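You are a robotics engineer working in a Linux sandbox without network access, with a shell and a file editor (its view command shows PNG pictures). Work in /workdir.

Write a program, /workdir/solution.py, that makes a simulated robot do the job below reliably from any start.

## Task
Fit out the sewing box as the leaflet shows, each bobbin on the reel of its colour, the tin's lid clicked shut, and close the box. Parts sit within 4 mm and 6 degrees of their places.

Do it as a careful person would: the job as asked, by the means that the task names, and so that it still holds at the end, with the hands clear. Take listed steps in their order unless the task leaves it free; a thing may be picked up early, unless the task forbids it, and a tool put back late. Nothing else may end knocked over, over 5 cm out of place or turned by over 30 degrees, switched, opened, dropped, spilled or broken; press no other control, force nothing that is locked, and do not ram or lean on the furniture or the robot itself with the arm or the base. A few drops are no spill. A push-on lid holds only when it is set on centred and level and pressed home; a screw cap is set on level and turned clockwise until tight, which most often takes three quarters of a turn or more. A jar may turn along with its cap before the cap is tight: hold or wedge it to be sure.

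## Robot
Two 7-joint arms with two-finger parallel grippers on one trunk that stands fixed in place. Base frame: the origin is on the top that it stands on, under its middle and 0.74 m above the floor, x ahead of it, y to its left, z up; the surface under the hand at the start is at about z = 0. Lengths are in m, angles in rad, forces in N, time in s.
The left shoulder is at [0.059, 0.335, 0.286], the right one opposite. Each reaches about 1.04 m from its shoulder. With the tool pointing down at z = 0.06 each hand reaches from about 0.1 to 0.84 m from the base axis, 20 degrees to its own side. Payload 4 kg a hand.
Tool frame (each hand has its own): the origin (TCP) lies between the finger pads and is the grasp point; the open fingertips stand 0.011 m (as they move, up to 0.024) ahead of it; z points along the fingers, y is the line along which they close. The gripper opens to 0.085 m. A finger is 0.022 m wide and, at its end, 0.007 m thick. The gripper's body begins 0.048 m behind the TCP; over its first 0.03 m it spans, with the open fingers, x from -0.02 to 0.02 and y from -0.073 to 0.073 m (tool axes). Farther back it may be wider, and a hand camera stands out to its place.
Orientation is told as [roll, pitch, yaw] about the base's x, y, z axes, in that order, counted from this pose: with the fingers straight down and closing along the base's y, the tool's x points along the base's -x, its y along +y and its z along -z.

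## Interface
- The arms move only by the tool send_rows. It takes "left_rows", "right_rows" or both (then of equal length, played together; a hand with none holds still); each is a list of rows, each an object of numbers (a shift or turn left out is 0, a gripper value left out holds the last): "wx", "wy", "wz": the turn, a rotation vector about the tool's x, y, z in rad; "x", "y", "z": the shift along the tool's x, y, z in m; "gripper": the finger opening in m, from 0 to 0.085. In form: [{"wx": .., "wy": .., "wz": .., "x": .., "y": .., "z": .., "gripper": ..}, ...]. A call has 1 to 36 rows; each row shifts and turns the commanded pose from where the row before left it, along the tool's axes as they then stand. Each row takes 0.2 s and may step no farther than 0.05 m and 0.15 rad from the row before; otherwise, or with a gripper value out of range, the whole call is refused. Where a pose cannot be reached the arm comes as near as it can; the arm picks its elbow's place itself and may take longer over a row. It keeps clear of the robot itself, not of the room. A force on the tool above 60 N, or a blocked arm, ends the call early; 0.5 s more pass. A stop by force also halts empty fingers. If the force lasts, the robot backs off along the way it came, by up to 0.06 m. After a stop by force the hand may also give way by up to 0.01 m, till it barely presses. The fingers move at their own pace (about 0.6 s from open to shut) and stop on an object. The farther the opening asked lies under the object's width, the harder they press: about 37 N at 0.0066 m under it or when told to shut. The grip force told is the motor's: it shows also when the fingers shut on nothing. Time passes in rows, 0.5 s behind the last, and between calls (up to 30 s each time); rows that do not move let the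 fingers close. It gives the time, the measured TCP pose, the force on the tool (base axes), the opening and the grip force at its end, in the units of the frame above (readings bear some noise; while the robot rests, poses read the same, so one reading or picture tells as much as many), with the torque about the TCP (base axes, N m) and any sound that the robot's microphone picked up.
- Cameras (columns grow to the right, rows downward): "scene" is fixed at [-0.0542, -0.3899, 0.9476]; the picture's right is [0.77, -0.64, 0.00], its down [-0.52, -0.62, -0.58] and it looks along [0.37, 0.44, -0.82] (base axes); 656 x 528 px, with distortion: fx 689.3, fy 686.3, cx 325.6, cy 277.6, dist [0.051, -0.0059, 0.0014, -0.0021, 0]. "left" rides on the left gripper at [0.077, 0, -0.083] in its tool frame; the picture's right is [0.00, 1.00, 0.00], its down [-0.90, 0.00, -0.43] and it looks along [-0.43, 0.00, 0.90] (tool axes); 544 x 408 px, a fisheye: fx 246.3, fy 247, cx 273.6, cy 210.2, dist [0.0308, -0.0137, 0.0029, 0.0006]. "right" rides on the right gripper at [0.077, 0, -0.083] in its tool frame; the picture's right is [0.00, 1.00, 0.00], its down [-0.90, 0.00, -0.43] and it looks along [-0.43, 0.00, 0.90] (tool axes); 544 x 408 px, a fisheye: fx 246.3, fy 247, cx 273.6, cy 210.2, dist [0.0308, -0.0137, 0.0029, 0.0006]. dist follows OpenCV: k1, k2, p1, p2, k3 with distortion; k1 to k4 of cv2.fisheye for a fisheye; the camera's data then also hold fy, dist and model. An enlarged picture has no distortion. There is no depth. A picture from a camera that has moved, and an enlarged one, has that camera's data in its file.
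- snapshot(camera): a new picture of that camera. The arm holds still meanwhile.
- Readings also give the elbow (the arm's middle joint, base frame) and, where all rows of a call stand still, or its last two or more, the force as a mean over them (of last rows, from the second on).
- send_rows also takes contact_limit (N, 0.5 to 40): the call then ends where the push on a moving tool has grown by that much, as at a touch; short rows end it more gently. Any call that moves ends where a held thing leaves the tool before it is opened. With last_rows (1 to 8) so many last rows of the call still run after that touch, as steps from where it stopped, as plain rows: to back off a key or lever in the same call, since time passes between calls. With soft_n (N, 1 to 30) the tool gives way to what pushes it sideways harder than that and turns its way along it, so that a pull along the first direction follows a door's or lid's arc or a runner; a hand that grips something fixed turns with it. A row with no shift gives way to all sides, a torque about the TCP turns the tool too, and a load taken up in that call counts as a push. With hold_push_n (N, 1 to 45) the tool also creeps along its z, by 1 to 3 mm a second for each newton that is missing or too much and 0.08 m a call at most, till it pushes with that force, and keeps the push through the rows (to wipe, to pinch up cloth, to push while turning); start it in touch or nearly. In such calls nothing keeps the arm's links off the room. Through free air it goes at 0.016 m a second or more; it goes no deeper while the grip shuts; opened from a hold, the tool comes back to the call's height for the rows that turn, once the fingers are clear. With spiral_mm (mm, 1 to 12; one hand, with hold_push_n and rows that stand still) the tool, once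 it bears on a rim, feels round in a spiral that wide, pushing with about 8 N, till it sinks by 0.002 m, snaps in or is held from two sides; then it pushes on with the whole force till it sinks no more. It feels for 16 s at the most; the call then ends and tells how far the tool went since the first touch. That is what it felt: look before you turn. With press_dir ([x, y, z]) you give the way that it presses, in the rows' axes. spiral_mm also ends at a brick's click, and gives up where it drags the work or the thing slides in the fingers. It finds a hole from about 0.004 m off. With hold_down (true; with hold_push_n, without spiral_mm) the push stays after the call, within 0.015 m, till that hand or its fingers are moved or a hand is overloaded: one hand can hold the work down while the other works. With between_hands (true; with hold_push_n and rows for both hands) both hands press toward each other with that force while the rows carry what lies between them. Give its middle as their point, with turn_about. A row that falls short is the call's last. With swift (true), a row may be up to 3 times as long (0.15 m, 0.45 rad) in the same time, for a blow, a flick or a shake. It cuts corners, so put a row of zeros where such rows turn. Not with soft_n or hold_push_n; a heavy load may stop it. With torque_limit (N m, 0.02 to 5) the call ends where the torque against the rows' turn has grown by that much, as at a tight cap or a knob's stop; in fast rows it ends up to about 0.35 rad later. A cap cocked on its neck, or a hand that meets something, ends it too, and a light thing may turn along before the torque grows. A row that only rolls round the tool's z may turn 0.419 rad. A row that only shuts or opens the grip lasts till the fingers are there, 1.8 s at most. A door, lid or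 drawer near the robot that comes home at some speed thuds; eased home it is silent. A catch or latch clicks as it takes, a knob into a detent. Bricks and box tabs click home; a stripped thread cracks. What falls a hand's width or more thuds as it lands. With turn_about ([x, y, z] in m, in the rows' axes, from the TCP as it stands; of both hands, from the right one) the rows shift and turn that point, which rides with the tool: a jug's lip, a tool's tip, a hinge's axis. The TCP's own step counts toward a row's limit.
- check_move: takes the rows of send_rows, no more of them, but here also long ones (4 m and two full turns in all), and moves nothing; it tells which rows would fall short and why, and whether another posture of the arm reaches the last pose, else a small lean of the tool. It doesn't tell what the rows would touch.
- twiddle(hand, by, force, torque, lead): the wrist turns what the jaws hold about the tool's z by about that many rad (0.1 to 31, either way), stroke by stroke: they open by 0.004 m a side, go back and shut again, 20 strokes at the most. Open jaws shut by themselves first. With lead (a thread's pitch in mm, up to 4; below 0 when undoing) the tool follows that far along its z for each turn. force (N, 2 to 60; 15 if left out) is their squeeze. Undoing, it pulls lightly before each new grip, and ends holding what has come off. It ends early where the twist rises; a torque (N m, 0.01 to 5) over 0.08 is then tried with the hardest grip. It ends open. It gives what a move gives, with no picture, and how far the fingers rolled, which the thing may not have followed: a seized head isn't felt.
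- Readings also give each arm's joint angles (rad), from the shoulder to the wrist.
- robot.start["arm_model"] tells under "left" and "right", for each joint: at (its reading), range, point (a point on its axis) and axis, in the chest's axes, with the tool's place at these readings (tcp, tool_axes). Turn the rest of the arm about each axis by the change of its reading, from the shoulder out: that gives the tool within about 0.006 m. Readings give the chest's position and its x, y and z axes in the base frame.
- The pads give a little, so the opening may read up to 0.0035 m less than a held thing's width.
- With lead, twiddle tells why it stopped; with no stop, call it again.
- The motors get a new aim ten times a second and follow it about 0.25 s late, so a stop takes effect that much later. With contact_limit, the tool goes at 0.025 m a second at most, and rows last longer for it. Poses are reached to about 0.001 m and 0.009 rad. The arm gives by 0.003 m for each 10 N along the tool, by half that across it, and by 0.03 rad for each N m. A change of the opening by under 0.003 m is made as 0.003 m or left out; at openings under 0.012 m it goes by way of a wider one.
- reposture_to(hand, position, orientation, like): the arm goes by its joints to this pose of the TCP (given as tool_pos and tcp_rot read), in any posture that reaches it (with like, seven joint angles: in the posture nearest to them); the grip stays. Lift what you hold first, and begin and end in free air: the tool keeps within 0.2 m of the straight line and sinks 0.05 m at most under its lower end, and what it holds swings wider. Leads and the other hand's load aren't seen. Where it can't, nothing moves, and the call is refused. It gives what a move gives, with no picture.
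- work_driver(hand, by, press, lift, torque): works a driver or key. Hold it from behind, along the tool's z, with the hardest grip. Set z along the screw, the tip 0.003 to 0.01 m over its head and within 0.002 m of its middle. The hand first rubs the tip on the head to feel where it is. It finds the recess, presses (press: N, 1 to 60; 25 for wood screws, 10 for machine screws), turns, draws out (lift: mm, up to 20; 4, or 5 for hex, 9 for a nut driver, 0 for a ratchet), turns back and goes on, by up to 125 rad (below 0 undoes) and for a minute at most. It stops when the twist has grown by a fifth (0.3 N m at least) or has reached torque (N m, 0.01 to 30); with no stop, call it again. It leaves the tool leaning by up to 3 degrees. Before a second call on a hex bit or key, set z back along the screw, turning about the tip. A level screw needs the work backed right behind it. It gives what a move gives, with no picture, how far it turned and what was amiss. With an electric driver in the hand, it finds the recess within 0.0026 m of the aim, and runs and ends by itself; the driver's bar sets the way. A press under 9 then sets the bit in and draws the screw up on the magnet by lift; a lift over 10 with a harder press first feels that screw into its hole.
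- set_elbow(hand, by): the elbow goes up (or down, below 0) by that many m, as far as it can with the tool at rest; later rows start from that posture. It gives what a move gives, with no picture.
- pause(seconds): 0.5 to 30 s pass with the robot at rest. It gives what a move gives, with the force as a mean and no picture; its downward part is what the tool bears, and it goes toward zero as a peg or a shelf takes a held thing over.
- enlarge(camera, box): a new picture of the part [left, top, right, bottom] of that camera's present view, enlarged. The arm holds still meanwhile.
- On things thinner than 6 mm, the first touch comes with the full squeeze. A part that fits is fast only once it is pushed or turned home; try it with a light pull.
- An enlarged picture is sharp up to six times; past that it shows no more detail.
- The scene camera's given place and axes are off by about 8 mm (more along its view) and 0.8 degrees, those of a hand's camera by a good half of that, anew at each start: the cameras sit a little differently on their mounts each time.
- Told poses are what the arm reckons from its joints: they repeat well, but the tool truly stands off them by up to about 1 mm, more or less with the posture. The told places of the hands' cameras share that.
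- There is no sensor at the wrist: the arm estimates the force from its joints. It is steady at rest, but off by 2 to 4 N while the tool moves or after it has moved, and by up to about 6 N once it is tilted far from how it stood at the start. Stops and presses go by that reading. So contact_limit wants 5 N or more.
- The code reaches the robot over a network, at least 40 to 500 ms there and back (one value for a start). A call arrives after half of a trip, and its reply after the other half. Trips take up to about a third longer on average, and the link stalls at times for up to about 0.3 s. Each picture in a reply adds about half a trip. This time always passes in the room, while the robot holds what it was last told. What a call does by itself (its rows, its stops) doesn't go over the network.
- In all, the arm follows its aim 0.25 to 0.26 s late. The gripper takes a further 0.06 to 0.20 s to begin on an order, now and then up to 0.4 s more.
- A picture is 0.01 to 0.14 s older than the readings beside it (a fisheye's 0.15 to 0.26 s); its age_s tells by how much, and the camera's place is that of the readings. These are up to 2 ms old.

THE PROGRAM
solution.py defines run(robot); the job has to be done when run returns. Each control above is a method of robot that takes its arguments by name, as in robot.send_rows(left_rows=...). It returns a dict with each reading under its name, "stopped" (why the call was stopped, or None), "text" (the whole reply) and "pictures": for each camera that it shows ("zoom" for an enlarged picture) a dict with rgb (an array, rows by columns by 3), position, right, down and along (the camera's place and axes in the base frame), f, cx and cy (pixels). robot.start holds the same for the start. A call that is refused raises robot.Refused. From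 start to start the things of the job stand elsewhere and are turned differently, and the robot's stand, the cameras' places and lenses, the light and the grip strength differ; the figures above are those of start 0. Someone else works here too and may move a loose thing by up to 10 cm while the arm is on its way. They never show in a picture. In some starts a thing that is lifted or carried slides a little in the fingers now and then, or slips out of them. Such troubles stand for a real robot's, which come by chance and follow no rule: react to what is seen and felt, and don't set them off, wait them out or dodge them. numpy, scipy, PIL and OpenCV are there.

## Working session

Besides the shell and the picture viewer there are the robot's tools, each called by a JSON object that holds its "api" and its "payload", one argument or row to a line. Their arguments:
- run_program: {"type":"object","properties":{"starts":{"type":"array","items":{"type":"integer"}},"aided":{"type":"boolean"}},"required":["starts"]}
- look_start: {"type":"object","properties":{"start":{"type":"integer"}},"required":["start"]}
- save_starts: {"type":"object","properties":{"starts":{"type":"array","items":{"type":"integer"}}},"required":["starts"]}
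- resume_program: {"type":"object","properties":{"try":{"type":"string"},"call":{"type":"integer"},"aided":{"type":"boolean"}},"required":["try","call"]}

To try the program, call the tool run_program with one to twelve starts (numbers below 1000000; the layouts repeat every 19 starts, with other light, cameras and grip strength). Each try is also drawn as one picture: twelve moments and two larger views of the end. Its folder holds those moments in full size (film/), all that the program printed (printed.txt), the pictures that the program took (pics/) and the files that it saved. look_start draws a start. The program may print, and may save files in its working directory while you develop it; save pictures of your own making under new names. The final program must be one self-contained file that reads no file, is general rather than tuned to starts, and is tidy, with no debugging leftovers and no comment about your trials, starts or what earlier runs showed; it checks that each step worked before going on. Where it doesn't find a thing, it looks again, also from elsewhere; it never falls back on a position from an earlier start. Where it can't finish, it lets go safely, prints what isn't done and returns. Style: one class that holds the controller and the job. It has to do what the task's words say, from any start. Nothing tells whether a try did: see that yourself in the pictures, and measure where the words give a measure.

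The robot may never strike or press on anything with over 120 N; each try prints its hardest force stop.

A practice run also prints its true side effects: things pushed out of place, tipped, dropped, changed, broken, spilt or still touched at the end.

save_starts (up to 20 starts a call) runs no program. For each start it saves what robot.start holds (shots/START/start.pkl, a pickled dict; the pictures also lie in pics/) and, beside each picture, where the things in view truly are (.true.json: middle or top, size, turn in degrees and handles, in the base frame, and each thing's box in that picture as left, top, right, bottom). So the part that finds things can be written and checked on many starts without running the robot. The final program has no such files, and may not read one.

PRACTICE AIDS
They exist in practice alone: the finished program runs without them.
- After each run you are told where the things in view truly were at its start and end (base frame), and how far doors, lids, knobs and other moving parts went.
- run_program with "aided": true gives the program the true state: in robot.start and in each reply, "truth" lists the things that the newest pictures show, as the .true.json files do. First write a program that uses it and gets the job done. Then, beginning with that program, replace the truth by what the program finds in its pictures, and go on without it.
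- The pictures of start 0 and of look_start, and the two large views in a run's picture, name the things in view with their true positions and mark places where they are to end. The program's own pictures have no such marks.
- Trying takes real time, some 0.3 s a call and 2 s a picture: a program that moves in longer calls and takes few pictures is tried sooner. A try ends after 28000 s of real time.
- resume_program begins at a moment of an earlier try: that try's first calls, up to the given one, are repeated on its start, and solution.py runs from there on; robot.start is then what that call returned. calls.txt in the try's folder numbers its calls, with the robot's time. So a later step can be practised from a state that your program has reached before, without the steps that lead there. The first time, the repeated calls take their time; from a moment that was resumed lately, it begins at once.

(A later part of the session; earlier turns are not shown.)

```bash
cd /workdir && cat parts/3_see.py && cat dev/off.py
```

```text
    # Pictures

    @staticmethod
    def told(picture):
        """The camera's pose as the robot tells it."""
        pose = frame(*picture["position"])
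        pose[:3, :3] = Rotation.from_matrix(np.stack([picture[k] for k in ("right", "down", "along")], 1)).as_matrix()
        return pose

    def make_view(self, hand, picture):
        told = self.told(picture)
        return Record(hand=hand, told=told, f=picture["f"], centre=np.array([picture["cx"], picture["cy"]]),
                      image=cv2.GaussianBlur(picture["rgb"].astype(np.float32) / 255, (0, 0), 0.8),
                      tool=told @ inv(self.mount[hand]), opening=self.opening(hand))

    def enlarge(self, hand, box):
        return self.make_view(hand, self.robot.enlarge(camera=hand, box=[int(v) for v in box])["pictures"]["zoom"])

    def look(self, hand, points, margin=0.008):
        """An enlarged picture of as much of these points as the hand's camera sees."""
        lens = self.lens[hand]
        points = moved(inv(self.tool(hand) @ self.mount[hand] @ self.correction[hand]), points)
        off_axis = norm(points[:, :2], axis=1, keepdims=True) + 1e-9
        pixels = lens.f * points[:, :2] / off_axis * np.arctan2(off_axis, points[:, 2:]) + lens.centre
        first, last = np.array([60, 4]), lens.size - [60, 40]
        spare = lens.f * margin / norm(points, axis=1).min()
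        low, high = np.clip(pixels.min(0) - spare, first, last), np.clip(pixels.max(0) + spare, first, last)
        half = np.clip((high - low).max(), 150, (last - first).min()) // 2
        middle = np.clip((low + high) // 2, first + half, last - half)
        return self.enlarge(hand, [*(middle - half), *(middle + half)])

    def look_wide(self, hand):
        return [self.enlarge(hand, (left, 8, left + 260, 268)) for left in (22, 262)]

    def look_at(self, hand, thing):
        return self.look(hand, moved(thing.pose, thing.shape.surface))

    def camera(self, view):
        return view.told @ self.correction[view.hand]

    @staticmethod
    def project(view, points):
        """Pixels of points given in the camera's frame, and which of them lie in the picture."""
        pixels = view.f * points[..., :2] / np.maximum(points[..., 2:], 0.01) + view.centre
        height, width = view.image.shape[:2]
        inside = (points[..., 2] > 0.02) & (pixels > 3).all(-1) & (pixels < [width - 4, height - 4]).all(-1)
        return pixels, inside

    def visible_edges(self, view, form, pose, others=()):
        """The edge points of a shape that neither it, the fingers nor the other things hide."""
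        camera = self.camera(view)
        eye = camera[:3, 3]
        edges = outline(form, moved(inv(pose), eye))
        edges = edges[self.project(view, moved(inv(camera) @ pose, edges[:, :3]))[1]]
        fingers = gripper(view.opening)[:-1]
        for solids, place in [(form.solids, pose), (fingers, view.tool), *((o.shape.solids, o.pose) for o in others)]:
            edges = edges[~hidden(solids, moved(inv(place) @ pose, edges[:, :3]), moved(inv(place), eye))]
        return edges

    @staticmethod
    def edge_peaks(view, pixels, normals, reach):
        """Offsets and weights of the colour edges along each normal; a change of hue counts most."""
        offsets = np.arange(-reach - 2, reach + 2.01, 0.5)
        samples = (pixels[:, None] + normals[:, None] * offsets[:, None]).astype(np.float32)
        along = (normals[:, None, ::-1] * [-1, 1]).astype(np.float32)
        profile = sum(cv2.remap(view.image, samples + k * along, None, cv2.INTER_CUBIC,
                                borderMode=cv2.BORDER_REPLICATE) for k in (-2, 0, 2)) / 3
        slope = np.gradient(profile, 0.5, axis=1)
        colour = ndimage.gaussian_filter1d(profile, 8, axis=1) + 0.03
        level = norm(colour, axis=2)
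        shade = (slope * colour).sum(2) / level
        strength = np.sqrt(shade ** 2 + 9 * np.maximum((slope ** 2).sum(2) - shade ** 2, 0)) / level
        before, here, after = strength[:, :-2], strength[:, 1:-1], strength[:, 2:]
        peak = (here > before) & (here >= after)
        shift = np.where(peak, 0.25 * (before - after) / np.minimum(before - 2 * here + after, -1e-9), 0)
        return offsets[1:-1] + shift, np.where(peak, here ** 2 / (here ** 2 + 0.03 ** 2), 0)

    def align(self, views, form, chain, spread, reaches, others=()):
        """Fits a shape's edges to pictures.

        chain(values, view) gives the shape's pose in that view's camera; the values are expected within
        spread of zero. Returns them and, for each view, the share of the edge points that found an edge.
        """
        spread = np.array(spread, float)
        values, support = np.zeros(len(spread)), np.zeros(len(views))
        for reach in reaches:
            rows = []
            for index, view in enumerate(views):
                local = chain(values * spread, view)
                edges = self.visible_edges(view, form, self.camera(view) @ local, others)
                if len(edges) < 8:
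                    continue
                points = edges[:, :3]
                pixels = self.project(view, moved(local, points))[0]
                along = self.project(view, moved(local, points + 1e-5 * edges[:, 3:]))[0] - pixels
                normals = along[:, ::-1] * [1, -1] / (norm(along, axis=1, keepdims=True) + 1e-12)
                slopes = [((self.project(view, moved(chain((values + step) * spread, view), points))[0] - pixels)
                           * normals).sum(1) / 1e-3 for step in 1e-3 * np.eye(len(spread))]
                rows.append((np.stack(slopes, 1), *self.edge_peaks(view, pixels, normals, reach),
                             np.full(len(points), index)))
            if not rows:
                break
            slopes, offsets, weights, owner = map(np.concatenate, zip(*rows))
            step = np.zeros(len(spread))
            for blur in np.geomspace(0.7 * reach, 0.9, 12):
                pull = weights * np.exp(-0.5 * ((offsets - (slopes @ step)[:, None]) / blur) ** 2)
                total = pull.sum(1)
                trust, target = total / (total + 0.1), (pull * offsets).sum(1) / (total + 1e-12)
                step = np.linalg.solve(slopes.T @ (slopes * trust[:, None]) + np.eye(len(spread)),
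                                       slopes.T @ (trust * target) - values)
            values += step
            with np.errstate(invalid="ignore"):
                support = np.bincount(owner, pull.max(1), len(views)) / np.bincount(owner, minlength=len(views))
        return values * spread, support

    def fit(self, thing, views, spread, reach, axes=None):
        """Corrects the pose of a thing, which is off by less than reach; returns how well it shows.

        spread tells how far it may shift along and turn about the room's axes, or those given.
        """
        pose = thing.pose
        axes = frame(*moved(pose, thing.shape.middle)) if axes is None else axes
        scale = max(view.f / norm(self.camera(view)[:3, 3] - pose[:3, 3]) for view in views)
        others = [other for other in self.known(but=thing) if norm(other.pose[:2, 3] - pose[:2, 3]) < 0.25]
        local = inv(axes) @ pose
        values, support = self.align(views, thing.shape,
                                     lambda values, view: inv(self.camera(view)) @ axes @ frame(*values) @ local,
                                     spread, np.geomspace(np.clip(reach * scale, 4, 40), 3, 4), others)
        thing.pose = axes @ frame(*values) @ local
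        self.dbg('fit', thing, views, others, np.round(values * 1000, 1), np.round(support, 2))  #dbg
        return np.nanmean(support) if np.isfinite(support).any() else 0.0

    def calibrate(self, hand):
        """Finds how the hand's camera sits on its mount from all its sets of pictures of the box."""
        views = [view for view in self.gauge if view.hand == hand]
        sets = sorted({view.set for view in views})

        def chain(values, view):
            x, y, yaw = values[6:].reshape(-1, 3)[sets.index(view.set)]
            return inv(view.told @ first @ frame(*values[:6])) @ view.box @ frame(x, y, yaw=yaw)

        first = self.correction[hand]
        spread = [0.005] * 3 + [0.01] * 3 + [0.003, 0.003, 0.02] * len(sets)
        values, support = self.align(views, BOX, chain, spread, (14, 8, 4, 3, 2))
        self.correction[hand] = first @ frame(*values[:6])
        self.dbg('calibrate', hand, np.round(values * 1000, 1), np.round(support, 2))  #dbg
        if not np.nanmedian(support) > 0.5:
            raise RuntimeError(f"the {hand} camera's pictures of the box disagree")


"""offline harness: builds the class from parts and loads saved survey pictures"""
import pickle,glob,json,os,sys,time
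import numpy as np, cv2
W='/workdir/'
def source():
    s=''
    for f in sorted(glob.glob(W+'parts/*.py')):
        t=open(f).read()
        if os.path.basename(f).startswith('3_') and 'class SewingBox' not in s: s+='class SewingBox:\n'
        s+=t
    return s
exec(compile(source(),'core','exec'))
MOUNT=frame(0.077,0,-0.083); c,s_=0.9022,0.4314; MOUNT[:3,:3]=Rotation.from_matrix(np.array([[0,1,0],[-c,0,-s_],[-s_,0,c]]).T).as_matrix()
def blank():
    b=SewingBox.__new__(SewingBox); b.mount={h:MOUNT for h in SIDE}; b.correction={h:np.eye(4) for h in SIDE}; b.opening=lambda h:0.085; b.box,b.parts=leaflet(); b.white,b.gauge={},[]; b.sheets=b.racks=b.clutter=np.zeros((0,3)); b.held=None; b.dbg=lambda k,*a:(k!='fit') and print(k,*a); return b
def loadv(b,path,hand=None):
    p=pickle.load(open(path,'rb')); n=os.path.basename(path)[:-4]; v=b.make_view(hand or ('left' if n[0]=='l' else 'right'),p); v.name=n; v.rgb=p['rgb']; return v
def survey(b,run): return [loadv(b,f) for f in sorted(glob.glob(W+f'runs/{run}/[lr][0-9][ab].pkl'))]
def truth(n):
    out={}
    for f in glob.glob(W+f'shots/{n%19}/pics/*.true.json'):
        t=json.load(open(f)); 
        for o in (t if isinstance(t,list) else t.get('things',t)): out[(o['name'],tuple(o['centre']))]=o
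    return list(out.values())
def overlay(b,v,items,crop=None,size=400):
    im=v.rgb if hasattr(v,'rgb') else (v.image*255).astype(np.uint8); pts=[]
    for form,pose,others in items:
        e=b.visible_edges(v,form,pose,others); pts.append(b.project(v,moved(inv(b.camera(v))@pose,e[:,:3]))[0])
    pts=np.vstack(pts)
    if crop and len(pts): lo,hi=pts.min(0)-crop,pts.max(0)+crop
    else: lo,hi=np.zeros(2),np.array(im.shape[1::-1],float)
    s=size/max(hi-lo); o=cv2.warpAffine(im,np.array([[s,0,-lo[0]*s],[0,s,-lo[1]*s]]),(size,size),flags=cv2.INTER_CUBIC)
    o=np.clip(o*(200/max(np.percentile(o,95),60)),0,255).astype(np.uint8)
    for u in (pts-lo)*s: cv2.circle(o,(int(u[0]*16),int(u[1]*16)),12,(0,255,255),-1,cv2.LINE_AA,4)
    return np.ascontiguousarray(o[::-1,::-1])
def label(im,t): cv2.putText(im,t,(3,13),cv2.FONT_HERSHEY_SIMPLEX,0.42,(255,255,0),1,cv2.LINE_AA); return im
def sheet(ims,cols=4,out='/tmp/a.png'):
    h=max(i.shape[0] for i in ims);w=max(i.shape[1] for i in ims);S=np.zeros((h*((len(ims)+cols-1)//cols),w*cols,3),np.uint8)
    for k,i in enumerate(ims): S[k//cols*h:k//cols*h+i.shape[0],k%cols*w:k%cols*w+i.shape[1]]=i
    cv2.imwrite(out,S[...,::-1])
def loadsurvey(run,k=0):
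    V,m=pickle.load(open(W+f'runs/{run}/survey{k}.pkl','rb'))
    for i,v in enumerate(V): v.image=cv2.imdecode(v.jpg,1).astype(np.float32)/255; v.name=str(i)
    return V
def loadstate(run,k=0):
    b=blank(); f=sorted(glob.glob(W+f'runs/{run}/state_*.pkl'))[k]; b.__dict__.update(pickle.load(open(f,'rb')))
    for t,u in zip([b.box,*b.parts],[leaflet()[0],*leaflet()[1]]): t.__dict__.update({k:v for k,v in vars(u).items() if k not in('pose','done','base','last','tried') or k not in vars(t)})
    return b
def loadpic(b,run,n,hand,opening=0.085):
    from PIL import Image
    p=json.load(open(W+f'runs/{run}/pics/{n:03d}_zoom.json')); p['rgb']=np.array(Image.open(W+f'runs/{run}/pics/{n:03d}_zoom.png').convert('RGB'))
    p={k:(np.array(v) if isinstance(v,list) else v) for k,v in p.items()}
    v=b.make_view(hand,p); v.opening=opening; v.name=str(n); return v
```

```bash
cd /workdir && cat parts/7_job.py | head -330
```

```text
    # Looking round

    def overlook(self):
        """Pictures of the whole table from both hands' cameras, which stand otherwise from time to time."""
        views, turn = [], 0.25 * (self.overlooks % 3)
        self.overlooks += 1
        for hand, stations in STATIONS.items():
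            for x, y, yaw in stations:
                self.travel(hand, (x, y, HIGH, 0, 0, yaw + SIDE[hand] * turn), 0.085)
                views += self.look_wide(hand)
        self.add_layers(views)
        self.dbg('survey', views)  #dbg
        return views

    def survey(self):
        """Calibrates the cameras and finds all that stands on the table."""
        self.gauge = []
        for hand in SIDE:
            self.stand_ready(hand)
        views = self.overlook()
        for guess in self.flat_candidates(self.box, views, [])[:1]:
            self.box.pose = guess
            self.add_gauge(views)
        self.find_box(views)
        for view in self.gauge:
            view.box = self.box.pose
        for hand in reversed(SIDE):
            self.tune(hand)
        self.gauge.clear()
        self.find_box(views)
        doubtful, lid = self.study(views), self.parts[-1]
        if lid.pose is not None:
            self.wall = max(self.wall, moved(lid.pose, lid.shape.surface)[:, 1].max() + 0.006)
        self.surveyed = True
        for thing in doubtful:
            if thing.pose is None or not self.examine(thing, thing.pose, views):
                self.seek(thing, views)

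    def tune(self, hand):
        """Calibrates a hand's camera more closely, from low over the box."""
        views = []
        for twist in (-2.0, -0.7, 0.7, 2.0):
            pose = np.r_[self.box.pose[:2, 3], 0.13, 0, 0, 0]
            pose[5] = middle_yaw(hand, tool_at(pose)) + SIDE[hand] * twist
            pose[:2] += 0.05 * np.array([np.cos(pose[5]), np.sin(pose[5])])
            self.travel(hand, pose)
            views.append(self.look_at(hand, self.box))
        self.add_gauge(views)

    def face(self, spot, bearings, heights):
        """Takes a hand to where its camera looks at a spot along one of the bearings; returns the hand, if any."""
        points, found, parked = self.obstacles(), [], {hand: self.parked(hand) for hand in SIDE}
        for height, slant, hand, bearing in product(heights, (0.35, 0.8), SIDE, bearings):
            tool = frame(*spot[:2], height, yaw=bearing) @ frame(-slant * height) @ DOWN
            pose = pose_of(tool, middle_yaw(hand, tool))
            if (effort := strain(hand, pose)) < 0.95:
                found.append((effort + 0.8 * parked[hand] + 15 * height + 2 * slant, hand, pose))
        found.sort(key=lambda option: option[0])
        clear = (option for option in found if self.room(option[2], points) > 0.012)
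        for _, hand, pose in islice(clear, 6):
            self.park(OTHER[hand])
            ways = [self.route(hand, np.array(start), pose, points) for start in (self.pose(hand), READY[hand])]
            if all(ways) and self.reaches(hand, ways[0]):
                self.go(hand, pose, 0.085)
                return hand
        return None

    def go_round(self, spot, heights, sides):
        """Faces a spot from up to so many sides, as far apart as can be, and each time yields the hand that does."""
        bearings, apart = np.arange(12) * np.pi / 6, np.full(12, np.pi)
        for _ in range(sides):
            for least in (5.5 / sides, 0.9, 0.4):
                if hand := self.face(spot, bearings[apart > least], heights):
                    apart = np.minimum(apart, np.arccos(np.cos(bearings - self.pose(hand)[5])))
                    yield hand
                    break
            else:
                return

    def examine(self, thing, guess, overview):
        """Takes a close look at a thing's guessed pose, however it lies there; returns whether it is there."""
        form, middle = thing.shape, moved(guess, thing.shape.middle)
        heights = max(0.11, 0.06 + form.radius, 0.07 + middle[2]) + np.array([0, 0.05, 0.12])
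        views = [self.look(hand, moved(guess, form.hull), 0.025) for hand in self.go_round(middle, heights, 3)]
        self.add_layers(views)
        if len(views) < 2:
            views += [view for view in overview if len(self.visible_edges(view, form, guess, self.known(thing))) > 20]
        self.dbg('survey', views)  #dbg
        thing.pose = self.best_pose(thing, views, middle) if len(views) > 1 else None
        if thing.pose is None:
            thing.absent.append(middle)
            return False
        if thing.notches:
            self.find_notches(thing, views)
        self.settle(thing)
        self.unclutter(thing)
        return True

    def best_pose(self, thing, views, spot):
        """The pose near a spot in which a thing agrees best with close pictures; None if it isn't there."""
        form, others, fits = thing.shape, self.known(but=thing), []
        self.add_backdrop(views, thing)
        clues = self.clues(thing, views, spot)
        cells = spot + 2 * MM * (np.indices((13, 13, 5)).reshape(3, -1).T - [6, 6, 2])
        for score, thing.pose in self.search(thing, views, cells)[:5]:
            support = self.fit(thing, views, LOOSE, 0.002)
            merit = support * self.scores(thing, clues, thing.pose[None])[1, 0] ** 0.25
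            taken = any(self.overlaps(thing, other) for other in others)
            shown = sum(len(self.visible_edges(view, form, thing.pose)) for view in views)
            plain = score > (0.055 if support > 0.53 else 0.1)
            if plain and not taken and (thing.plan or self.has_its_colour(thing, views)):
                fits.append((merit + 0.04 * (lean(thing.pose) < UPRIGHT), shown, thing.pose))
            self.dbg('examined', thing.name, round(score, 2), round(support, 2), [], round(merit, 2), shown, taken, np.round(moved(thing.pose, form.middle) * 1000), round(lean(thing.pose), 2))  #dbg
        return max([(0, None), *((merit * shown ** 0.3, pose) for merit, shown, pose in fits if merit > 0.28)],
                   key=lambda fit: fit[0])[1]

    @staticmethod
    def overlaps(thing, other):
        """Whether a thing's pose is that of another of its kind, or lies through the other."""
        form, middle = thing.shape, moved(inv(other.pose) @ thing.pose, thing.shape.middle)
        return (other.shape is form and norm(middle - form.middle) < form.radius / 2
                or lean(thing.pose) > 0.5 and distance(other.shape.solids, middle[None])[0] < 0)

    def has_its_colour(self, thing, views):
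        """Whether the side of a round thing shows its own colour rather than that of another of its kind."""
        band = shape(thing.shape.solids / MM, [circle(*thing.side[1:])])
        spots = [self.visible_edges(view, band, thing.pose, self.known(but=thing))[:, :3] for view in views]
        tints = np.vstack([self.sample(view, view.tint, moved(thing.pose, seen)) for view, seen in zip(views, spots)])
        votes = {other.name: self.likeness(tints, other.side[0]).sum()
                 for other in self.parts if other.shape is thing.shape}
        self.dbg('votes', len(tints), np.round(list(votes.values()), 1))  #dbg
        return votes[thing.name] + 1 > max(votes.values())

    def settle(self, thing):
        """Rounds off a found pose: upright or on the table where it nearly is, and a round thing's x level or up."""
        form, pose = thing.shape, thing.pose @ frame(*thing.shape.middle)
        if (form is REEL or form is BOBBIN) and lean(pose) > np.pi / 2:
            pose = pose @ frame(roll=np.pi)
        if not thing.plan:
            pose = pose @ frame(yaw=np.arctan2(pose[2, 1], pose[2, 0]))
        if lean(pose) < UPRIGHT:
            pose = frame(*pose[:3, 3], yaw=heading(pose))
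        pose = pose @ frame(*-form.middle)
        free = thing.top and all(distance(other.shape.solids, moved(inv(other.pose) @ pose, form.hull)).min() > 4 * MM
                                 for other in self.known(but=thing))
        thing.pose = grounded(form, pose) if moved(pose, form.hull)[:, 2].min() < (8 if free else 3.5) * MM else pose

    def seek(self, thing, views, tries=5, spot=(0, 0), reach=np.inf):
        """Examines the likeliest places of a thing in these pictures, within reach of a spot, till it is found."""
        cells = self.grid(4 * MM).reshape(-1, 3)
        cells = cells[norm(cells[:, :2] - spot[:2], axis=1) < reach]
        cells = cells[cKDTree(self.sheets[:, :2]).query(cells[:, :2], distance_upper_bound=0.01)[0] > 0.008]
        self.add_backdrop(views, thing)
        cells = np.vstack([cells + [0, 0, z] for z in (0.006, 0.02, 0.04, 0.06)])
        for _ in range(tries):
            score, guess = self.search(thing, views, cells)[0]
            self.dbg('guess', thing.name, round(score, 2), np.round(moved(guess, thing.shape.middle) * 1000), round(lean(guess), 2))  #dbg
            if score < 0.06:
                break
            if self.examine(thing, guess, views):
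                return True
        return False

    def seek_near(self, thing, spot):
        """Looks round a spot from up to four sides; returns whether the thing is found there."""
        views = [view for hand in self.go_round(spot, (0.2, 0.27, HIGH), 4) for view in self.look_wide(hand)]
        self.add_layers(views)
        self.dbg('survey', views)  #dbg
        return views and any(self.seek(thing, views, tries, spot, reach) for tries, reach in ((1, 0.07), (3, 0.24)))

    def locate(self, thing):
        """Looks for a missing thing: round the spot where it was last, then twice over the whole table."""
        thing.absent = []
        if thing.last is not None and self.seek_near(thing, moved(thing.last, thing.shape.middle)):
            return
        if not any(self.seek(thing, self.overlook()) for _ in range(2)):
            thing.rounds += 4
            raise RuntimeError(f"the {thing.name} is not to be seen")

    def lose(self, thing, how):
        """Notes that a thing has to be looked for; returns the error that tells so."""
        thing.last, thing.pose, thing.done = thing.pose, None, False
        return RuntimeError(f"the {thing.name} {how}")

    def track(self, thing, hand, spread=SLIDING, reach=0.004):
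        """Looks at a thing and corrects its pose; returns the view."""
        before, view = thing.pose, self.look_at(hand, thing)
        if self.fit(thing, [view], spread, reach) < thing.faint:
            thing.pose = before
            raise self.lose(thing, "isn't where it was")
        self.take_along(thing, before)
        return view

    def take_along(self, thing, before):
        """Corrects the poses of all that sits in or on a thing that was at another pose before."""
        carried = [thing]
        for other in self.parts:
            if other.done and any(other.base is base for base in carried):
                other.pose = thing.pose @ inv(before) @ other.pose
                carried.append(other)

    def find_notches(self, thing, views):
        """Flips a divider's frame so that its notches are where they show; returns by how much that is plain."""
        middle, others = frame(*thing.shape.middle), self.known(but=thing)
        poses = [thing.pose @ middle @ frame(roll=roll, yaw=yaw) @ inv(middle)
                 for roll in (0, np.pi)[:1 + (lean(thing.pose) > UPRIGHT)] for yaw in (0, np.pi)]
        supports = [np.nan_to_num(self.align(views, thing.notches, lambda _, view: inv(self.camera(view)) @ pose,
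                                             [0], [4], others)[1]).sum() for pose in poses]
        self.dbg('notch', np.round(supports, 2))  #dbg
        thing.pose = poses[np.argmax(supports)]
        return np.ptp(supports)

    def tell_ends(self, thing):
        """Looks at a standing short divider from its sides till it is plain which end has the notch."""
        views = []
        for bearing in heading(thing.pose) + np.array([0, np.pi]):
            if hand := self.face(thing.pose[:3, 3], bearing + np.array([-0.2, 0, 0.2]), (0.12, 0.15)):
                views.append(self.track(thing, hand))
                if self.find_notches(thing, views) > 0.25:
                    return

    # Handling

    def reach_for(self, hand, goal):
        """Brings the open fingers gently round a thing; returns whether they got there."""
        self.move(hand, [backed(goal, 0.055)], 0.02)
        return not self.feel(hand, goal, 0.005) or norm((self.pose(hand) - goal)[:3]) < 0.003

    def pick(self, thing, plan):
        """Grips a thing and lifts it, or takes it over from the other hand."""
        hand, giver = plan.hand, self.held
        thing.tried.append(plan.pick)
        self.travel(hand, backed(plan.pick, HOVER), plan.width + plan.spare)
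        thing.pose = thing.pose @ frame(yaw=plan.spin)
        view = self.track(thing, hand, LOOSE if giver else SLIDING)
        if giver:
            giver.grip = inv(self.tool(giver.hand)) @ thing.pose
        goal = pose_of(thing.pose @ plan.hold, plan.pick[5])
        if not self.reach_for(hand, goal):
            raise self.lose(thing, "is blocked by something")
        self.set_fingers(hand, 0)
        if not 0.75 * plan.width - 2 * MM < self.opening(hand) < plan.width + 3 * MM:
            raise self.lose(thing, "isn't between the fingers")
        if giver:
            self.release(giver.hand)
        tool, thing.done = self.tool(hand), False
        thing.pose = frame(*-moved(inv(tool) @ thing.pose, thing.shape.middle)[1] * tool[:3, 1]) @ thing.pose
        if giver:
            self.fit(thing, [view, self.look_at(hand, thing)], LOOSE, 0.002)
        else:
            self.fit(thing, [self.look_at(hand, thing)], np.array(SLIDING) / 2, 0.002)
        self.held = Record(thing=thing, hand=hand, grip=inv(tool) @ thing.pose, width=plan.width,
                           opening=self.opening(hand), origin=not giver and Record(target=thing.pose, put=goal))
        self.move(hand, [self.aimed[hand] + step for step in plan.lift], 0.015)

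    def check_grip(self):
        """Looks whether the held thing has slid, swung or spun between the pads."""
        held, thing = self.held, self.held.thing
        tool, view = self.tool(held.hand), self.look_at(held.hand, thing)
        pads, expected = tool @ frame(z=fingertip(held.opening) - 8 * MM), tool @ held.grip
        if len(self.visible_edges(view, thing.shape, expected, self.known(but=thing))) < 20:
            return

        def tried(pose, bonus=0.0):
            thing.pose = pose
            spread = (0.0003, 0.0002, 0.001, 0.002, 0.006, 0.003 * bool(thing.plan))
            return self.fit(thing, [view], spread, 0.001, pads) + bonus, thing.pose

        slides = [frame(z=slide * MM) for slide in (-9, -6, -3, 3, 6, 10, 15)]
        angles = (-0.2, -0.1, -0.04, 0.04, 0.1, 0.2)
        swings = [pads @ frame(pitch=angle) @ inv(pads) for angle in angles]
        spins = [expected @ frame(yaw=angle) @ inv(expected) for angle in angles if thing.shape is RAIL]
        best = first = tried(expected, 0.05)
        for changes in (slides, swings, spins, slides):
            best = max([best, *(tried(change @ best[1]) for change in changes)], key=lambda fit: fit[0])
            if best is first and best[0] > 0.75:
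                break
        self.dbg('grip', round(first[0] - 0.05, 2), round(best[0], 2), np.round((best[1] - expected)[:3, 3] * 1000, 1), np.round(Rotation.from_matrix((inv(expected) @ best[1])[:3, :3]).as_rotvec(), 3))  #dbg
        shift = norm(moved(best[1] - expected, thing.shape.hull), axis=1).max()
        if best[0] >= max(0.55, first[0] + 0.1 * (not thing.plan)) and shift > (2 if thing.plan else 3) * MM:
            held.grip = inv(tool) @ best[1]
            self.dbg('SLID')  #dbg
        thing.pose = tool @ held.grip

    def aim(self, thing, hand):
        """Looks where the thing's place now is, unless the thing hides it."""
        if thing.shape is not LID:
            self.track(self.box, hand, STANDING)
            if thing.base.top:
                self.track(thing.base, hand, reach=0.002)
        return self.home(thing)

    @staticmethod
    def home(thing):
        return thing.base.pose @ thing.place

    def jiggle(self, hand, middle, size):
        """Circles round a pose, so that a held thing that rests on a rim finds its way in."""
        ring = [middle + size * np.r_[x, y, 0, 0, 0, 0] for x, y in ((1, 0), (0, 1), (-1, 0), (0, -1), (1, 0))]
        self.send(hand, self.rows(hand, [middle, *ring, middle], MM, 1), middle)

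    def lower(self, thing, hand, goal):
        """Lowers the held thing to the goal, and jiggles it just past each height at which it may catch."""
        play = (2.3 if thing.plan else 1.2) * MM
        for height in (*(thing.catches - 2 * MM), 0):
            level = goal + height * UP
            for size in (play, play + 0.8 * MM, 0):
                self.feel(hand, level, 1.5 * MM, 9)
                short = self.pose(hand)[2] - level[2]
                self.dbg('lower', round(height * 1000), np.round((self.pose(hand) - level) * 1000, 1))  #dbg
                if short < 2.5 * MM:
                    break
                if not size:
                    return
                self.jiggle(hand, level + (short - 2 * MM) * UP, size)
            if height:
                self.jiggle(hand, level, play)

    def rise(self, thing):
        """How high any point of a thing stands over where it belongs."""
        return moved(thing.pose - self.home(thing), thing.shape.hull)[:, 2].max()

    def is_home(self, thing, drop=0.0):
        """Whether a thing sits in its place, or at most this drop over it, turned any way that makes no difference."""
        offset = inv(self.home(thing)) @ thing.pose
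        turn = abs(heading(offset)) if thing.plan else 0
        return (norm(offset[:2, 3]) < thing.slack and self.rise(thing) < drop + (3.5 if thing.plan else 4.5) * MM
                and lean(offset) < 0.1 and min(turn, np.pi - turn * thing.symmetric) < 0.1)

    def insert(self, thing, hand, yaw):
```

```bash
cd /workdir && cat parts/7_job.py | tail -n +331
```

```text
        """Takes the held thing to its place; where it sticks, lifts it out and aims anew."""
        entry = thing.catches[0]
        for offset in (0, 0, 0.8, -0.8, 1.5, -1.5):
            self.check_grip()
            goal = pose_of(self.aim(thing, hand) @ inv(self.held.grip), yaw)
            if thing.plan:
                self.move(hand, [goal + (entry + 0.012) * UP], 0.015)
                goal = pose_of(self.aim(thing, hand) @ frame(0, offset * MM) @ inv(self.held.grip), yaw)
            self.move(hand, [goal + (entry + 0.006) * UP], 0.015)
            if thing.shape is TIN_LID:
                self.clicked = False
                self.feel(hand, goal - 3 * MM * UP, MM, 12)
            else:
                self.lower(thing, hand, goal)
            self.check_grip()
            self.dbg('rise', round(self.rise(thing) * 1000, 1), np.round((inv(self.home(thing)) @ thing.pose)[:2, 3] * 1000, 1))  #dbg
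            if self.is_home(thing, 0 if thing.plan or thing.shape is TIN_LID else 2.5 * MM):
                return
            self.move(hand, [self.aimed[hand] + (entry + 0.02) * UP], 0.006)
        raise RuntimeError(f"the {thing.name} doesn't go home")

    def press_home(self, thing, hand):
        """Presses the middle of the tin's lid with shut fingers till it has clicked."""
        top = thing.pose @ frame(z=thing.shape.hull[:, 2].max() + fingertip(0))
        goal = np.r_[top[:3, 3], 0, 0, self.aimed[hand][5]]
        for force in (32, 42):
            self.move(hand, [goal + 0.05 * UP], 0.02, 0)
            self.move(hand, [goal + 0.008 * UP], 0.01)
            self.feel(hand, goal - 3 * MM * UP, MM)
            self.push_down(hand, force)
            self.draw_back(hand)
            if self.clicked:
                return self.set_fingers(hand, 0.06)
        raise self.lose(thing, "hasn't clicked")

    def put(self, thing, plan):
        """Sets the held thing into its place and checks that it stays there."""
        hand = plan.hand
        thing.tried.append(plan.put)
        self.travel(hand, self.above(plan.put, self.home(thing)))
        self.insert(thing, hand, plan.put[5])
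        self.release(hand)
        thing.pose = self.home(thing)
        if thing.shape is TIN_LID:
            self.press_home(thing, hand)
        support = self.fit(thing, [self.look_at(hand, thing)], SLIDING, 0.004)
        if thing.shape is TIN_LID and support > thing.faint:
            thing.base.pose = thing.pose @ inv(thing.place)
        self.dbg('placed', np.round((inv(self.home(thing)) @ thing.pose)[:3, 3] * 1000, 1))  #dbg
        if support < thing.faint or not self.is_home(thing):
            raise self.lose(thing, "doesn't sit in its place")
        thing.done = True

    def release(self, hand):
        width, self.held = self.held.width, None
        self.set_fingers(hand, width + RELEASE)
        self.move(hand, [backed(self.aimed[hand], HOVER)], 0.015)

    def set_down(self, thing, plan):
        """Leaves the held thing somewhere for a while."""
        hand = self.held.hand
        self.travel(hand, self.above(plan.put, plan.target))
        self.check_grip()
        goal = pose_of(plan.target @ inv(self.held.grip), plan.put[5])
        self.move(hand, [goal + 0.03 * UP], 0.02)
        self.feel(hand, goal, 1.5 * MM)
        self.release(hand)
        thing.pose = plan.target
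        self.settle(thing)
        if lean(plan.target) > UPRIGHT:
            self.lose(thing, "may have tipped")

    def hand_over(self, thing, plan):
        """Passes a divider that is held by its edges to the other hand, which fits it."""
        self.travel(plan.hand, plan.put)
        self.check_grip()
        plan = self.plan(thing, [self.home(thing)], hands=[OTHER[plan.hand]])
        if not plan:
            raise RuntimeError(f"the {thing.name} can't be passed on")
        self.pick(thing, plan)
        self.put(thing, plan)

    def drag(self, thing):
        """Sets shut fingertips on a thing that can't be gripped and draws it towards the open."""
        points, cover = self.obstacles(thing), moved(thing.pose, thing.shape.surface)
        top = cover[(cover[:, 2] - 0.5 * norm((cover - moved(thing.pose, thing.shape.middle))[:, :2], axis=1)).argmax()]
        around, found = cKDTree(points[points[:, 2] > cover[:, 2].min() + 3 * MM, :2]), []
        for bearing, length in product(np.arange(12) * np.pi / 6, (0.05, 0.015)):
            way = length * np.array([np.cos(bearing), np.sin(bearing), 0, 0, 0, 0])
            gaps = around.query(cover[::3, None, :2] + np.linspace(way[:2] / 5, way[:2], 5))[0]
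            crowded = np.exp(-gaps / 0.01).mean()
            for hand, yaw in product(SIDE, np.arange(12) * np.pi / 6):
                tool = frame(*top, yaw=yaw) @ frame(z=fingertip(0)) @ DOWN
                pose = pose_of(tool, middle_yaw(hand, tool))
                effort = max(strain(hand, pose + HOVER * UP), strain(hand, pose), strain(hand, pose + way))
                again = sum(norm((pose + way - other)[:2]) < length / 2 for other in thing.tried)
                if effort < 1:
                    found.append((20 * crowded + effort ** 2 + again, hand, [pose + HOVER * UP, pose, pose + way]))
        clear = (option for option in sorted(found, key=lambda option: option[0])
                 if all(self.room(pose, points, None, 0) > 2 * MM for pose in steps(option[2], 0.015, 1)))
        for _, hand, (hover, start, end) in islice(clear, 1):
            thing.tried.append(end)
            self.travel(hand, hover, 0)
            self.move(hand, [start + 0.015 * UP], 0.02)
            self.feel(hand, start - 4 * MM * UP, 1.5 * MM, 5)
            self.send(hand, self.rows(hand, [self.aimed[hand] + end - start], 0.004, 1), hold_push_n=6)
        raise self.lose(thing, "lies where it can't be gripped")

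    # Choosing the next move: a thing to pick, the plan for it, and what to do with it then

    def move_aside(self, thing):
        """A move that takes a thing to a free place and stands it up there, or turns it that way."""
        for slope in (0, 1.1, np.pi / 2):
            spots = slope < lean(thing.pose) + UPRIGHT and self.free_spots(thing, slope)
            if plan := spots and self.plan(thing, spots, makeshift=True):
                return thing, plan, self.set_down
        return None

    def move_on(self, thing):
        """A move that takes a thing to its place or a step towards it."""
        if plan := (thing.plan or lean(thing.pose) < UPRIGHT) and self.plan(thing, [self.home(thing)]):
            return thing, plan, self.put
        if not thing.notches:
            return self.move_aside(thing)
        for hand in sorted(SIDE, key=lambda hand: -SIDE[hand] * thing.pose[1, 3]):
            if plan := self.plan(thing, self.meetings(thing, hand), True, [hand]):
                return thing, plan, self.hand_over
        return None

    def move_neighbour(self, thing):
        """A move that takes away a part that keeps the hands from a thing; in the box even one that is fitted."""
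        for hand in SIDE:
            self.park(hand)
        cover, thinned = cKDTree(moved(thing.pose, thing.shape.surface)[:, :2]), copy(self)
        loose = [other for other in self.known(but=thing) if other.top or other.done and other.shape is SHORT_DIVIDER]
        gaps = [(cover.query(moved(other.pose, other.shape.surface)[:, :2])[0].min() + 0.03 * (not other.top), other)
                for other in loose if self.inside(thing) or not other.done]
        for gap, other in sorted(gaps, key=lambda pair: pair[0])[:8]:
            thinned.parts = [kept for kept in thinned.parts if kept is not other]
            if gap < 0.08 and thinned.move_on(thing):
                stack = [near for _, near in gaps if norm((near.pose - other.pose)[:2, 3]) < 0.008]
                return self.move_aside(max(stack, key=lambda near: near.pose[2, 3]))
        return None

    # The job

    def inspect(self):
        """Looks the box over from two sides and checks that all parts still sit in it."""
        fitted, views = [thing for thing in self.parts if thing.done], []
        for hand in self.go_round(self.box.pose[:3, 3], (0.17,), 2):
            views.append(self.track(self.box, hand, STANDING))
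        for thing in fitted if views else ():
            pose = thing.pose
            support = self.fit(thing, views, SLIDING, 0.002)
            thing.pose = pose
            if support < thing.faint:
                raise self.lose(thing, "doesn't sit in its place any more")

    def centre(self, thing, handle):
        """Measures from two sides how far a thing that stands free in the box is off, and slides it back.

        The handle is the thing itself or its lid.
        """
        for slides in range(6):
            offsets, local = [], thing.place if handle is thing else thing.place @ handle.place
            for hand in self.go_round(thing.pose[:3, 3], (0.13, 0.16), 2):
                self.track(self.box, hand, STANDING)
                self.track(handle, hand, reach=0.005)
                offsets.append((handle.pose - self.box.pose @ local)[:2, 3])
            offset = np.r_[np.mean(offsets, 0) if offsets else (0, 0), 0, 0, 0, 0]
            thing.pose, handle.pose = (frame(*offset) @ self.box.pose @ place for place in (thing.place, local))
            self.dbg('centre', thing.name, np.round(np.array(offsets) * 1000, 1).tolist())  #dbg
            thing.off = norm(offset)
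            plan = thing.off > 1.8 * MM and slides < 5 and self.plan(handle, [handle.pose])
            if not plan:
                return
            self.slide(handle, plan, -offset)

    def slide(self, thing, plan, shift):
        """Grips a thing in the box, shifts it by a few millimetres and lets go."""
        hand = plan.hand
        thing.tried.append(plan.pick)
        self.travel(hand, backed(plan.pick, HOVER), plan.width + plan.spare)
        self.track(self.box, hand, STANDING)
        goal = pose_of(thing.pose @ frame(yaw=plan.spin) @ plan.hold, plan.pick[5])
        if self.reach_for(hand, goal):
            self.set_fingers(hand, 0)
            self.move(hand, [goal + 2 * MM * UP, goal + shift + 2 * MM * UP, goal + shift], MM)
            self.set_fingers(hand, plan.width + RELEASE)
            thing.pose = frame(*shift) @ thing.pose
        self.draw_back(hand)

    def find_box_again(self):
        """Looks for the box; all that it holds has moved with it."""
        rear = self.box.last[:3, 0]
        fitted = [thing for thing in self.parts if thing.done]
        for thing in fitted:
            thing.pose = None
        self.locate(self.box)
        self.box.pose = self.box.pose @ frame(yaw=np.pi * (self.box.pose[:3, 0] @ rear < 0))
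        for thing in fitted:
            thing.pose = self.home(thing)

    def fit_in(self, thing):
        """Does the next step towards having a thing in its place."""
        self.dbg('part', thing.name)  #dbg
        for hand in filter(self.twisted, SIDE):
            self.park(hand)
        if self.box.pose is None:
            self.find_box_again()
        for other in self.parts:
            if other.pose is None and (other is thing or other.last is not None and thing.rounds < 4):
                self.locate(other)
        if self.is_home(thing) and (self.clicked or thing.shape is not TIN_LID):
            thing.pose, thing.done = self.home(thing), True
            return
        if thing.shape is LID and thing.rounds < 3:
            cushion, tin, tin_lid = self.parts[-4:-1]
            self.centre(cushion, cushion)
            self.centre(tin, tin_lid)
        if thing.rounds in ((1, 2, 6) if thing.shape is LID else (3, 7)):
            self.inspect()
        if not thing.symmetric and lean(thing.pose) < UPRIGHT:
            self.tell_ends(thing)
        stray = next((other for other in self.known(but=self.box)
                      if not other.done and self.inside(other) and not self.is_home(other)), thing)
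        if move := (self.move_on if stray is thing else self.move_aside)(stray) or self.move_neighbour(stray):
            thing, plan, then = move
            self.pick(thing, plan)
            then(thing, plan)
        else:
            self.drag(stray)

    def withdraw(self, hand):
        self.set_fingers(hand, self.opening(hand) + RELEASE)
        self.draw_back(hand)
        self.stand_ready(hand)

    def recover(self):
        """Draws the hands clear. What one holds is put back, or failing that lowered where it is."""
        for hand in SIDE:
            if not self.parked(hand) and not self.load(hand):
                self.withdraw(hand)
        held = self.held
        if held and held.origin:
            origin, held.origin = held.origin, None
            self.set_down(held.thing, origin)
        elif held:
            height = moved(held.thing.pose, held.thing.shape.hull)[:, 2].min()
            self.feel(held.hand, self.aimed[held.hand] - height * UP, 0.003)
            self.held = None
            self.lose(held.thing, "has been let go")
            self.withdraw(held.hand)

    def attempt(self, step, *things):
        """Does a step; after a trouble, says what it was and clears up."""
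        for action in (lambda: step(*things), self.recover, self.recover, self.recover):
            try:
                return action()
            except Exception as trouble:
                print(f"At {self.state['time']:.0f} s: {trouble}")
                self.dbg('TROUBLE', trouble, '' if type(trouble) is RuntimeError else __import__('traceback').format_exc())  #dbg

    def run(self):
        self.dbg('resume')  #dbg
        while thing := next((thing for thing in self.parts if not thing.done), None):
            thing.rounds += 1
            if thing.rounds > ROUNDS:
                break
            if self.surveyed:
                self.attempt(self.fit_in, thing)
            else:
                self.attempt(self.survey)
        for hand in SIDE:
            self.attempt(self.park, hand)
        amiss = [thing.name for thing in self.parts if not thing.done or thing.off > TOLERANCE]
        print("Not in place: " + ", ".join(amiss) if amiss else "The job is done.")
        self.dbg('part', 'end')  #dbg
#DBGMETHOD


def run(robot):
    SewingBox(robot).run()
```

```bash
cd /workdir && head -20 runs/035_start70/log.txt | cut -c1-220; ls runs/035_start70/*.pkl | head -8; sed -n 1,76p parts/2_things.py
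```

```text
   [1.0] l 2  [ 0.3963  0.2327  0.3801  0.      0.     -0.002 ] F [0.0, 0.6, -0.3] w 0.0851 J [-0.8  0.5 -1.6  0.5]  
   [5.5] l reposture  [ 0.4197  0.28    0.3797  0.002  -0.004   0.798 ] F [-1.1, 0.0, 0.3] w 0.0851 J [-0.   0.1 -0.2  0. ]  
   [6.8] r 3  [ 0.4168 -0.1936  0.3795  0.     -0.003  -0.002 ] F [-0.2, -1.0, 0.3] w 0.0851 J [-0.3  0.2 -0.9  0.2]  
   [9.5] r reposture  [ 0.42   -0.2798  0.3805 -0.003  -0.002  -0.798 ] F [1.3, 0.0, -2.1] w 0.0851 J [-0.   0.1 -0.2  0. ]  
  check right ok
   [10.7] r 2  [ 0.4198 -0.2805  0.3794  0.004   0.003  -0.804 ] F [0.2, 0.4, -1.3] w 0.0851 J [-0.   0.1 -0.2  0. ]  
   [13.3] r 9  [ 0.2992 -0.5498  0.3492  0.002   0.002  -1.301 ] F [-1.4, 1.6, 0.0] w 0.0851 J [-0.5  0.   0.3 -0. ]  
  check left ok
   [15.6] l 7  [ 0.4494  0.5     0.3496 -0.003   0.005   0.805 ] F [-2.4, -0.7, 0.6] w 0.0851 J [-0.4  0.3  0.  -0. ]  
  check left ok
   [19.6] l 12  [0.3301 0.56   0.3492 0.007  0.002  2.201 ] F [0.5, -1.1, 0.5] w 0.0851 J [-0.5  0.1  0.3 -0. ]  
  check left ok
   [23.1] l 10  [ 0.2796  0.2501  0.3492  0.     -0.003   3.2982] F [-0.7, 1.4, 0.7] w 0.0851 J [-0.8 -0.3 -0.8 -0.2]  
   [24.1] l 2  [ 0.2803  0.2497  0.3806  0.002  -0.002   3.2962] F [-1.3, 0.9, -0.1] w 0.0851 J [-0.8 -0.3 -0.8 -0.2]  
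   [31.6] l reposture  [ 0.4203  0.2803  0.3799 -0.003   0.004   0.805 ] F [-1.6, 0.5, 2.3] w 0.0851 J [-0.1  0.1 -0.2  0. ]  
   [36.5] l 21  [ 0.2793  0.2511  0.35   -0.009   0.005   3.2932] F [1.6, 0.9, 0.4] w 0.0851 J [-0.  -0.2 -0.3 -0. ]  
  check left ok
   [40.9] l 15  [0.42   0.3499 0.3498 0.002  0.004  1.573 ] F [-0.9, -0.6, 1.1] w 0.0851 J [-0.1  0.1 -0.   0. ]  
  check left ok
   [44.8] l 13  [0.4501 0.2198 0.3499 0.002  0.002  0.098 ] F [-0.9, 1.9, 0.2] w 0.0851 J [ 0.   0.2 -0.3  0.1]  
runs/035_start70/state_00350.5.pkl
runs/035_start70/state_00403.5.pkl
runs/035_start70/state_00429.0.pkl
runs/035_start70/state_00618.8.pkl
runs/035_start70/state_00681.5.pkl
runs/035_start70/state_00725.2.pkl
runs/035_start70/state_00761.9.pkl
runs/035_start70/state_00812.0.pkl
def part(name, form, coats, base, place, catches, width, tips, shifts=(0,), notches=None, symmetric=True,
         plan=None, top=None, side=None, faint=None, slack=4):
    """A thing of the job.

    coats gives its colours, each from a height upward.
    place (x, y, z, turn) is where it belongs on its base; on the way down it may catch at some heights over that.
    It is gripped at this width, with the fingertips at one of the heights tips and one of the shifts along it.
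    A thing with notches is a divider, which waits in a rack.
    A flat thing is found by its plan (colour, half sizes, height), a round one by its top and its side (colour,
    radius, height). It counts as seen if more than the share faint of its edges shows, and as placed within slack.
    """
    return Record(name=name, shape=form, coats=coats, base=base, place=frame(*np.array(place[:3]) * MM, yaw=place[3]),
                  catches=np.array(catches) * MM, width=width * MM, tips=np.array(tips) * MM,
                  shifts=np.array(shifts) * MM, notches=notches, symmetric=symmetric, plan=plan, top=top, side=side,
                  faint=faint or (0.43 if plan else 0.33), slack=slack * MM,
                  pose=None, last=None, done=False, off=0.0, rounds=0, tried=[], absent=[])


def leaflet():
    """The box and its parts, in the leaflet's order. The box's x points to its rear, its y to its left."""
    box = part("box", BOX, {0: OAK, 8: FELT, 9: OAK}, None, (0, 0, 0, 0), (), 0, (), symmetric=False,
               plan=(FELT, 78, 118, 12))
    rail = part("peg rail", RAIL, {0: WALNUT, 7: BEECH}, box, (48.5, 0, 8.3, 0), (40, 28), 5.5, (36,),
                plan=(WALNUT, 28, 118, 6))
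    tin = part("button tin", TIN, {0: TEAL}, box, (-36.7, -81, 8.3, 0), (40,), 47, (5, 9, 14),
               top=(TEAL, 2, 25), side=(TEAL, 23.5, 10), slack=3)
    reels, bobbins = [], []
    for (name, (thread, label, flange)), y in zip(THREADS.items(), PEGS):
        wound = 0.45 * np.array(thread) - (0.3, 0, 0.03)
        reels.append(part(f"{name} reel", REEL, {0: label, 0.5: thread, 43.3: label}, rail, (0, y, 6.4, 0), (61.5,),
                          25.8, (18, 28), top=(label, 8, 43.8), side=(thread, 12.1, 22)))
        bobbins.append(part(f"{name} bobbin", BOBBIN, {0: flange, 1.2: wound, 10.4: flange}, rail, (0, y, 50.2, 0),
                            (17.5,), 20.4, (2.5,), top=(flange, 6.5, 11.4), side=(wound, 9.5, 5)))
    return box, [
        part("long divider", LONG_DIVIDER, {0: BEECH}, box, (8, 0, 8.3, 0), (28, 24), 5, (20,), (0, -20, 20),
             LONG_NOTCHES, plan=(BEECH, 2.5, 119, 44)),
        *(part(f"{side} short divider", SHORT_DIVIDER, {0: BEECH}, box, (-30.2, y, 8.3, -np.pi / 2), (40, 28, 24, 19),
               5, (20,), (0, -20, 20), SHORT_NOTCH, symmetric=False, plan=(BEECH, 2.5, 49, 44))
          for side, y in (("left", 40), ("right", -40))),
        rail, *reels, *bobbins,
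        part("needle case", NEEDLE_CASE, {0: WALNUT}, box, (-20, 0, 8.3, 0), (11.5,), 17.8, (24, 34),
             top=(WALNUT, 3, 56), side=((-1.05, 0.2, 0.13), 8.9, 20)),
        part("thimble", THIMBLE, {0: STEEL}, box, (-56, 0, 8.3, 0), (15,), 18, (3.5, 8, 11),
             top=((0, 0.015, 0.03), 3, 21.4), side=(STEEL, 8.5, 10), faint=0.3),
        part("pincushion", CUSHION, {0: OAK, 20: PINK}, box, (-36.7, 81, 8.3, 0), (40,), 45.5, (4, 9),
             top=(PINK, 9, 35), side=(OAK, 22.5, 8), faint=0.22, slack=3),
        tin,
        part("tin lid", TIN_LID, {0: CREAM}, tin, (0, 0, 22.3, 0), (5,), 50.4, (2.5,),
             top=(CREAM, 10, 13.2), side=((-0.33, 0.035, 0.09), 25.1, 6)),
        part("box lid", LID, {0: OAK, 62: GINGHAM, 68: WALNUT}, box, (0, 0, 22, 0), (14, 10), 16, (78,),
             plan=(GINGHAM, 78, 119, 67))]


class SewingBox:
    """Runs the robot and does the job. A pose of a hand is x, y, z, roll, pitch and yaw, as the robot tells it."""

    def __init__(self, robot):
        self.robot, self.state = robot, robot.start
        self.box, self.parts = leaflet()
        self.mount, self.lens = {}, {}
        if 'left' in robot.start.get('pictures', {}):  #dbg
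            for hand in SIDE:
                picture = robot.start["pictures"][hand]
                self.mount[hand] = inv(self.tool(hand)) @ self.told(picture)
                self.lens[hand] = Record(f=picture["f"], centre=np.array([picture["cx"], picture["cy"]]),
                                         size=np.array(picture["rgb"].shape[1::-1]))
        self.correction = {hand: np.eye(4) for hand in SIDE}
        self.white, self.gauge = {}, []
        self.sheets = self.racks = self.clutter = np.zeros((0, 3))
        self.wall = 0.70
        self.aimed = {hand: self.pose(hand) for hand in SIDE}
        self.held, self.clicked, self.surveyed, self.overlooks = None, False, False, 0

    def known(self, but=None):
        return [thing for thing in (self.box, *self.parts) if thing.pose is not None and thing is not but]
```

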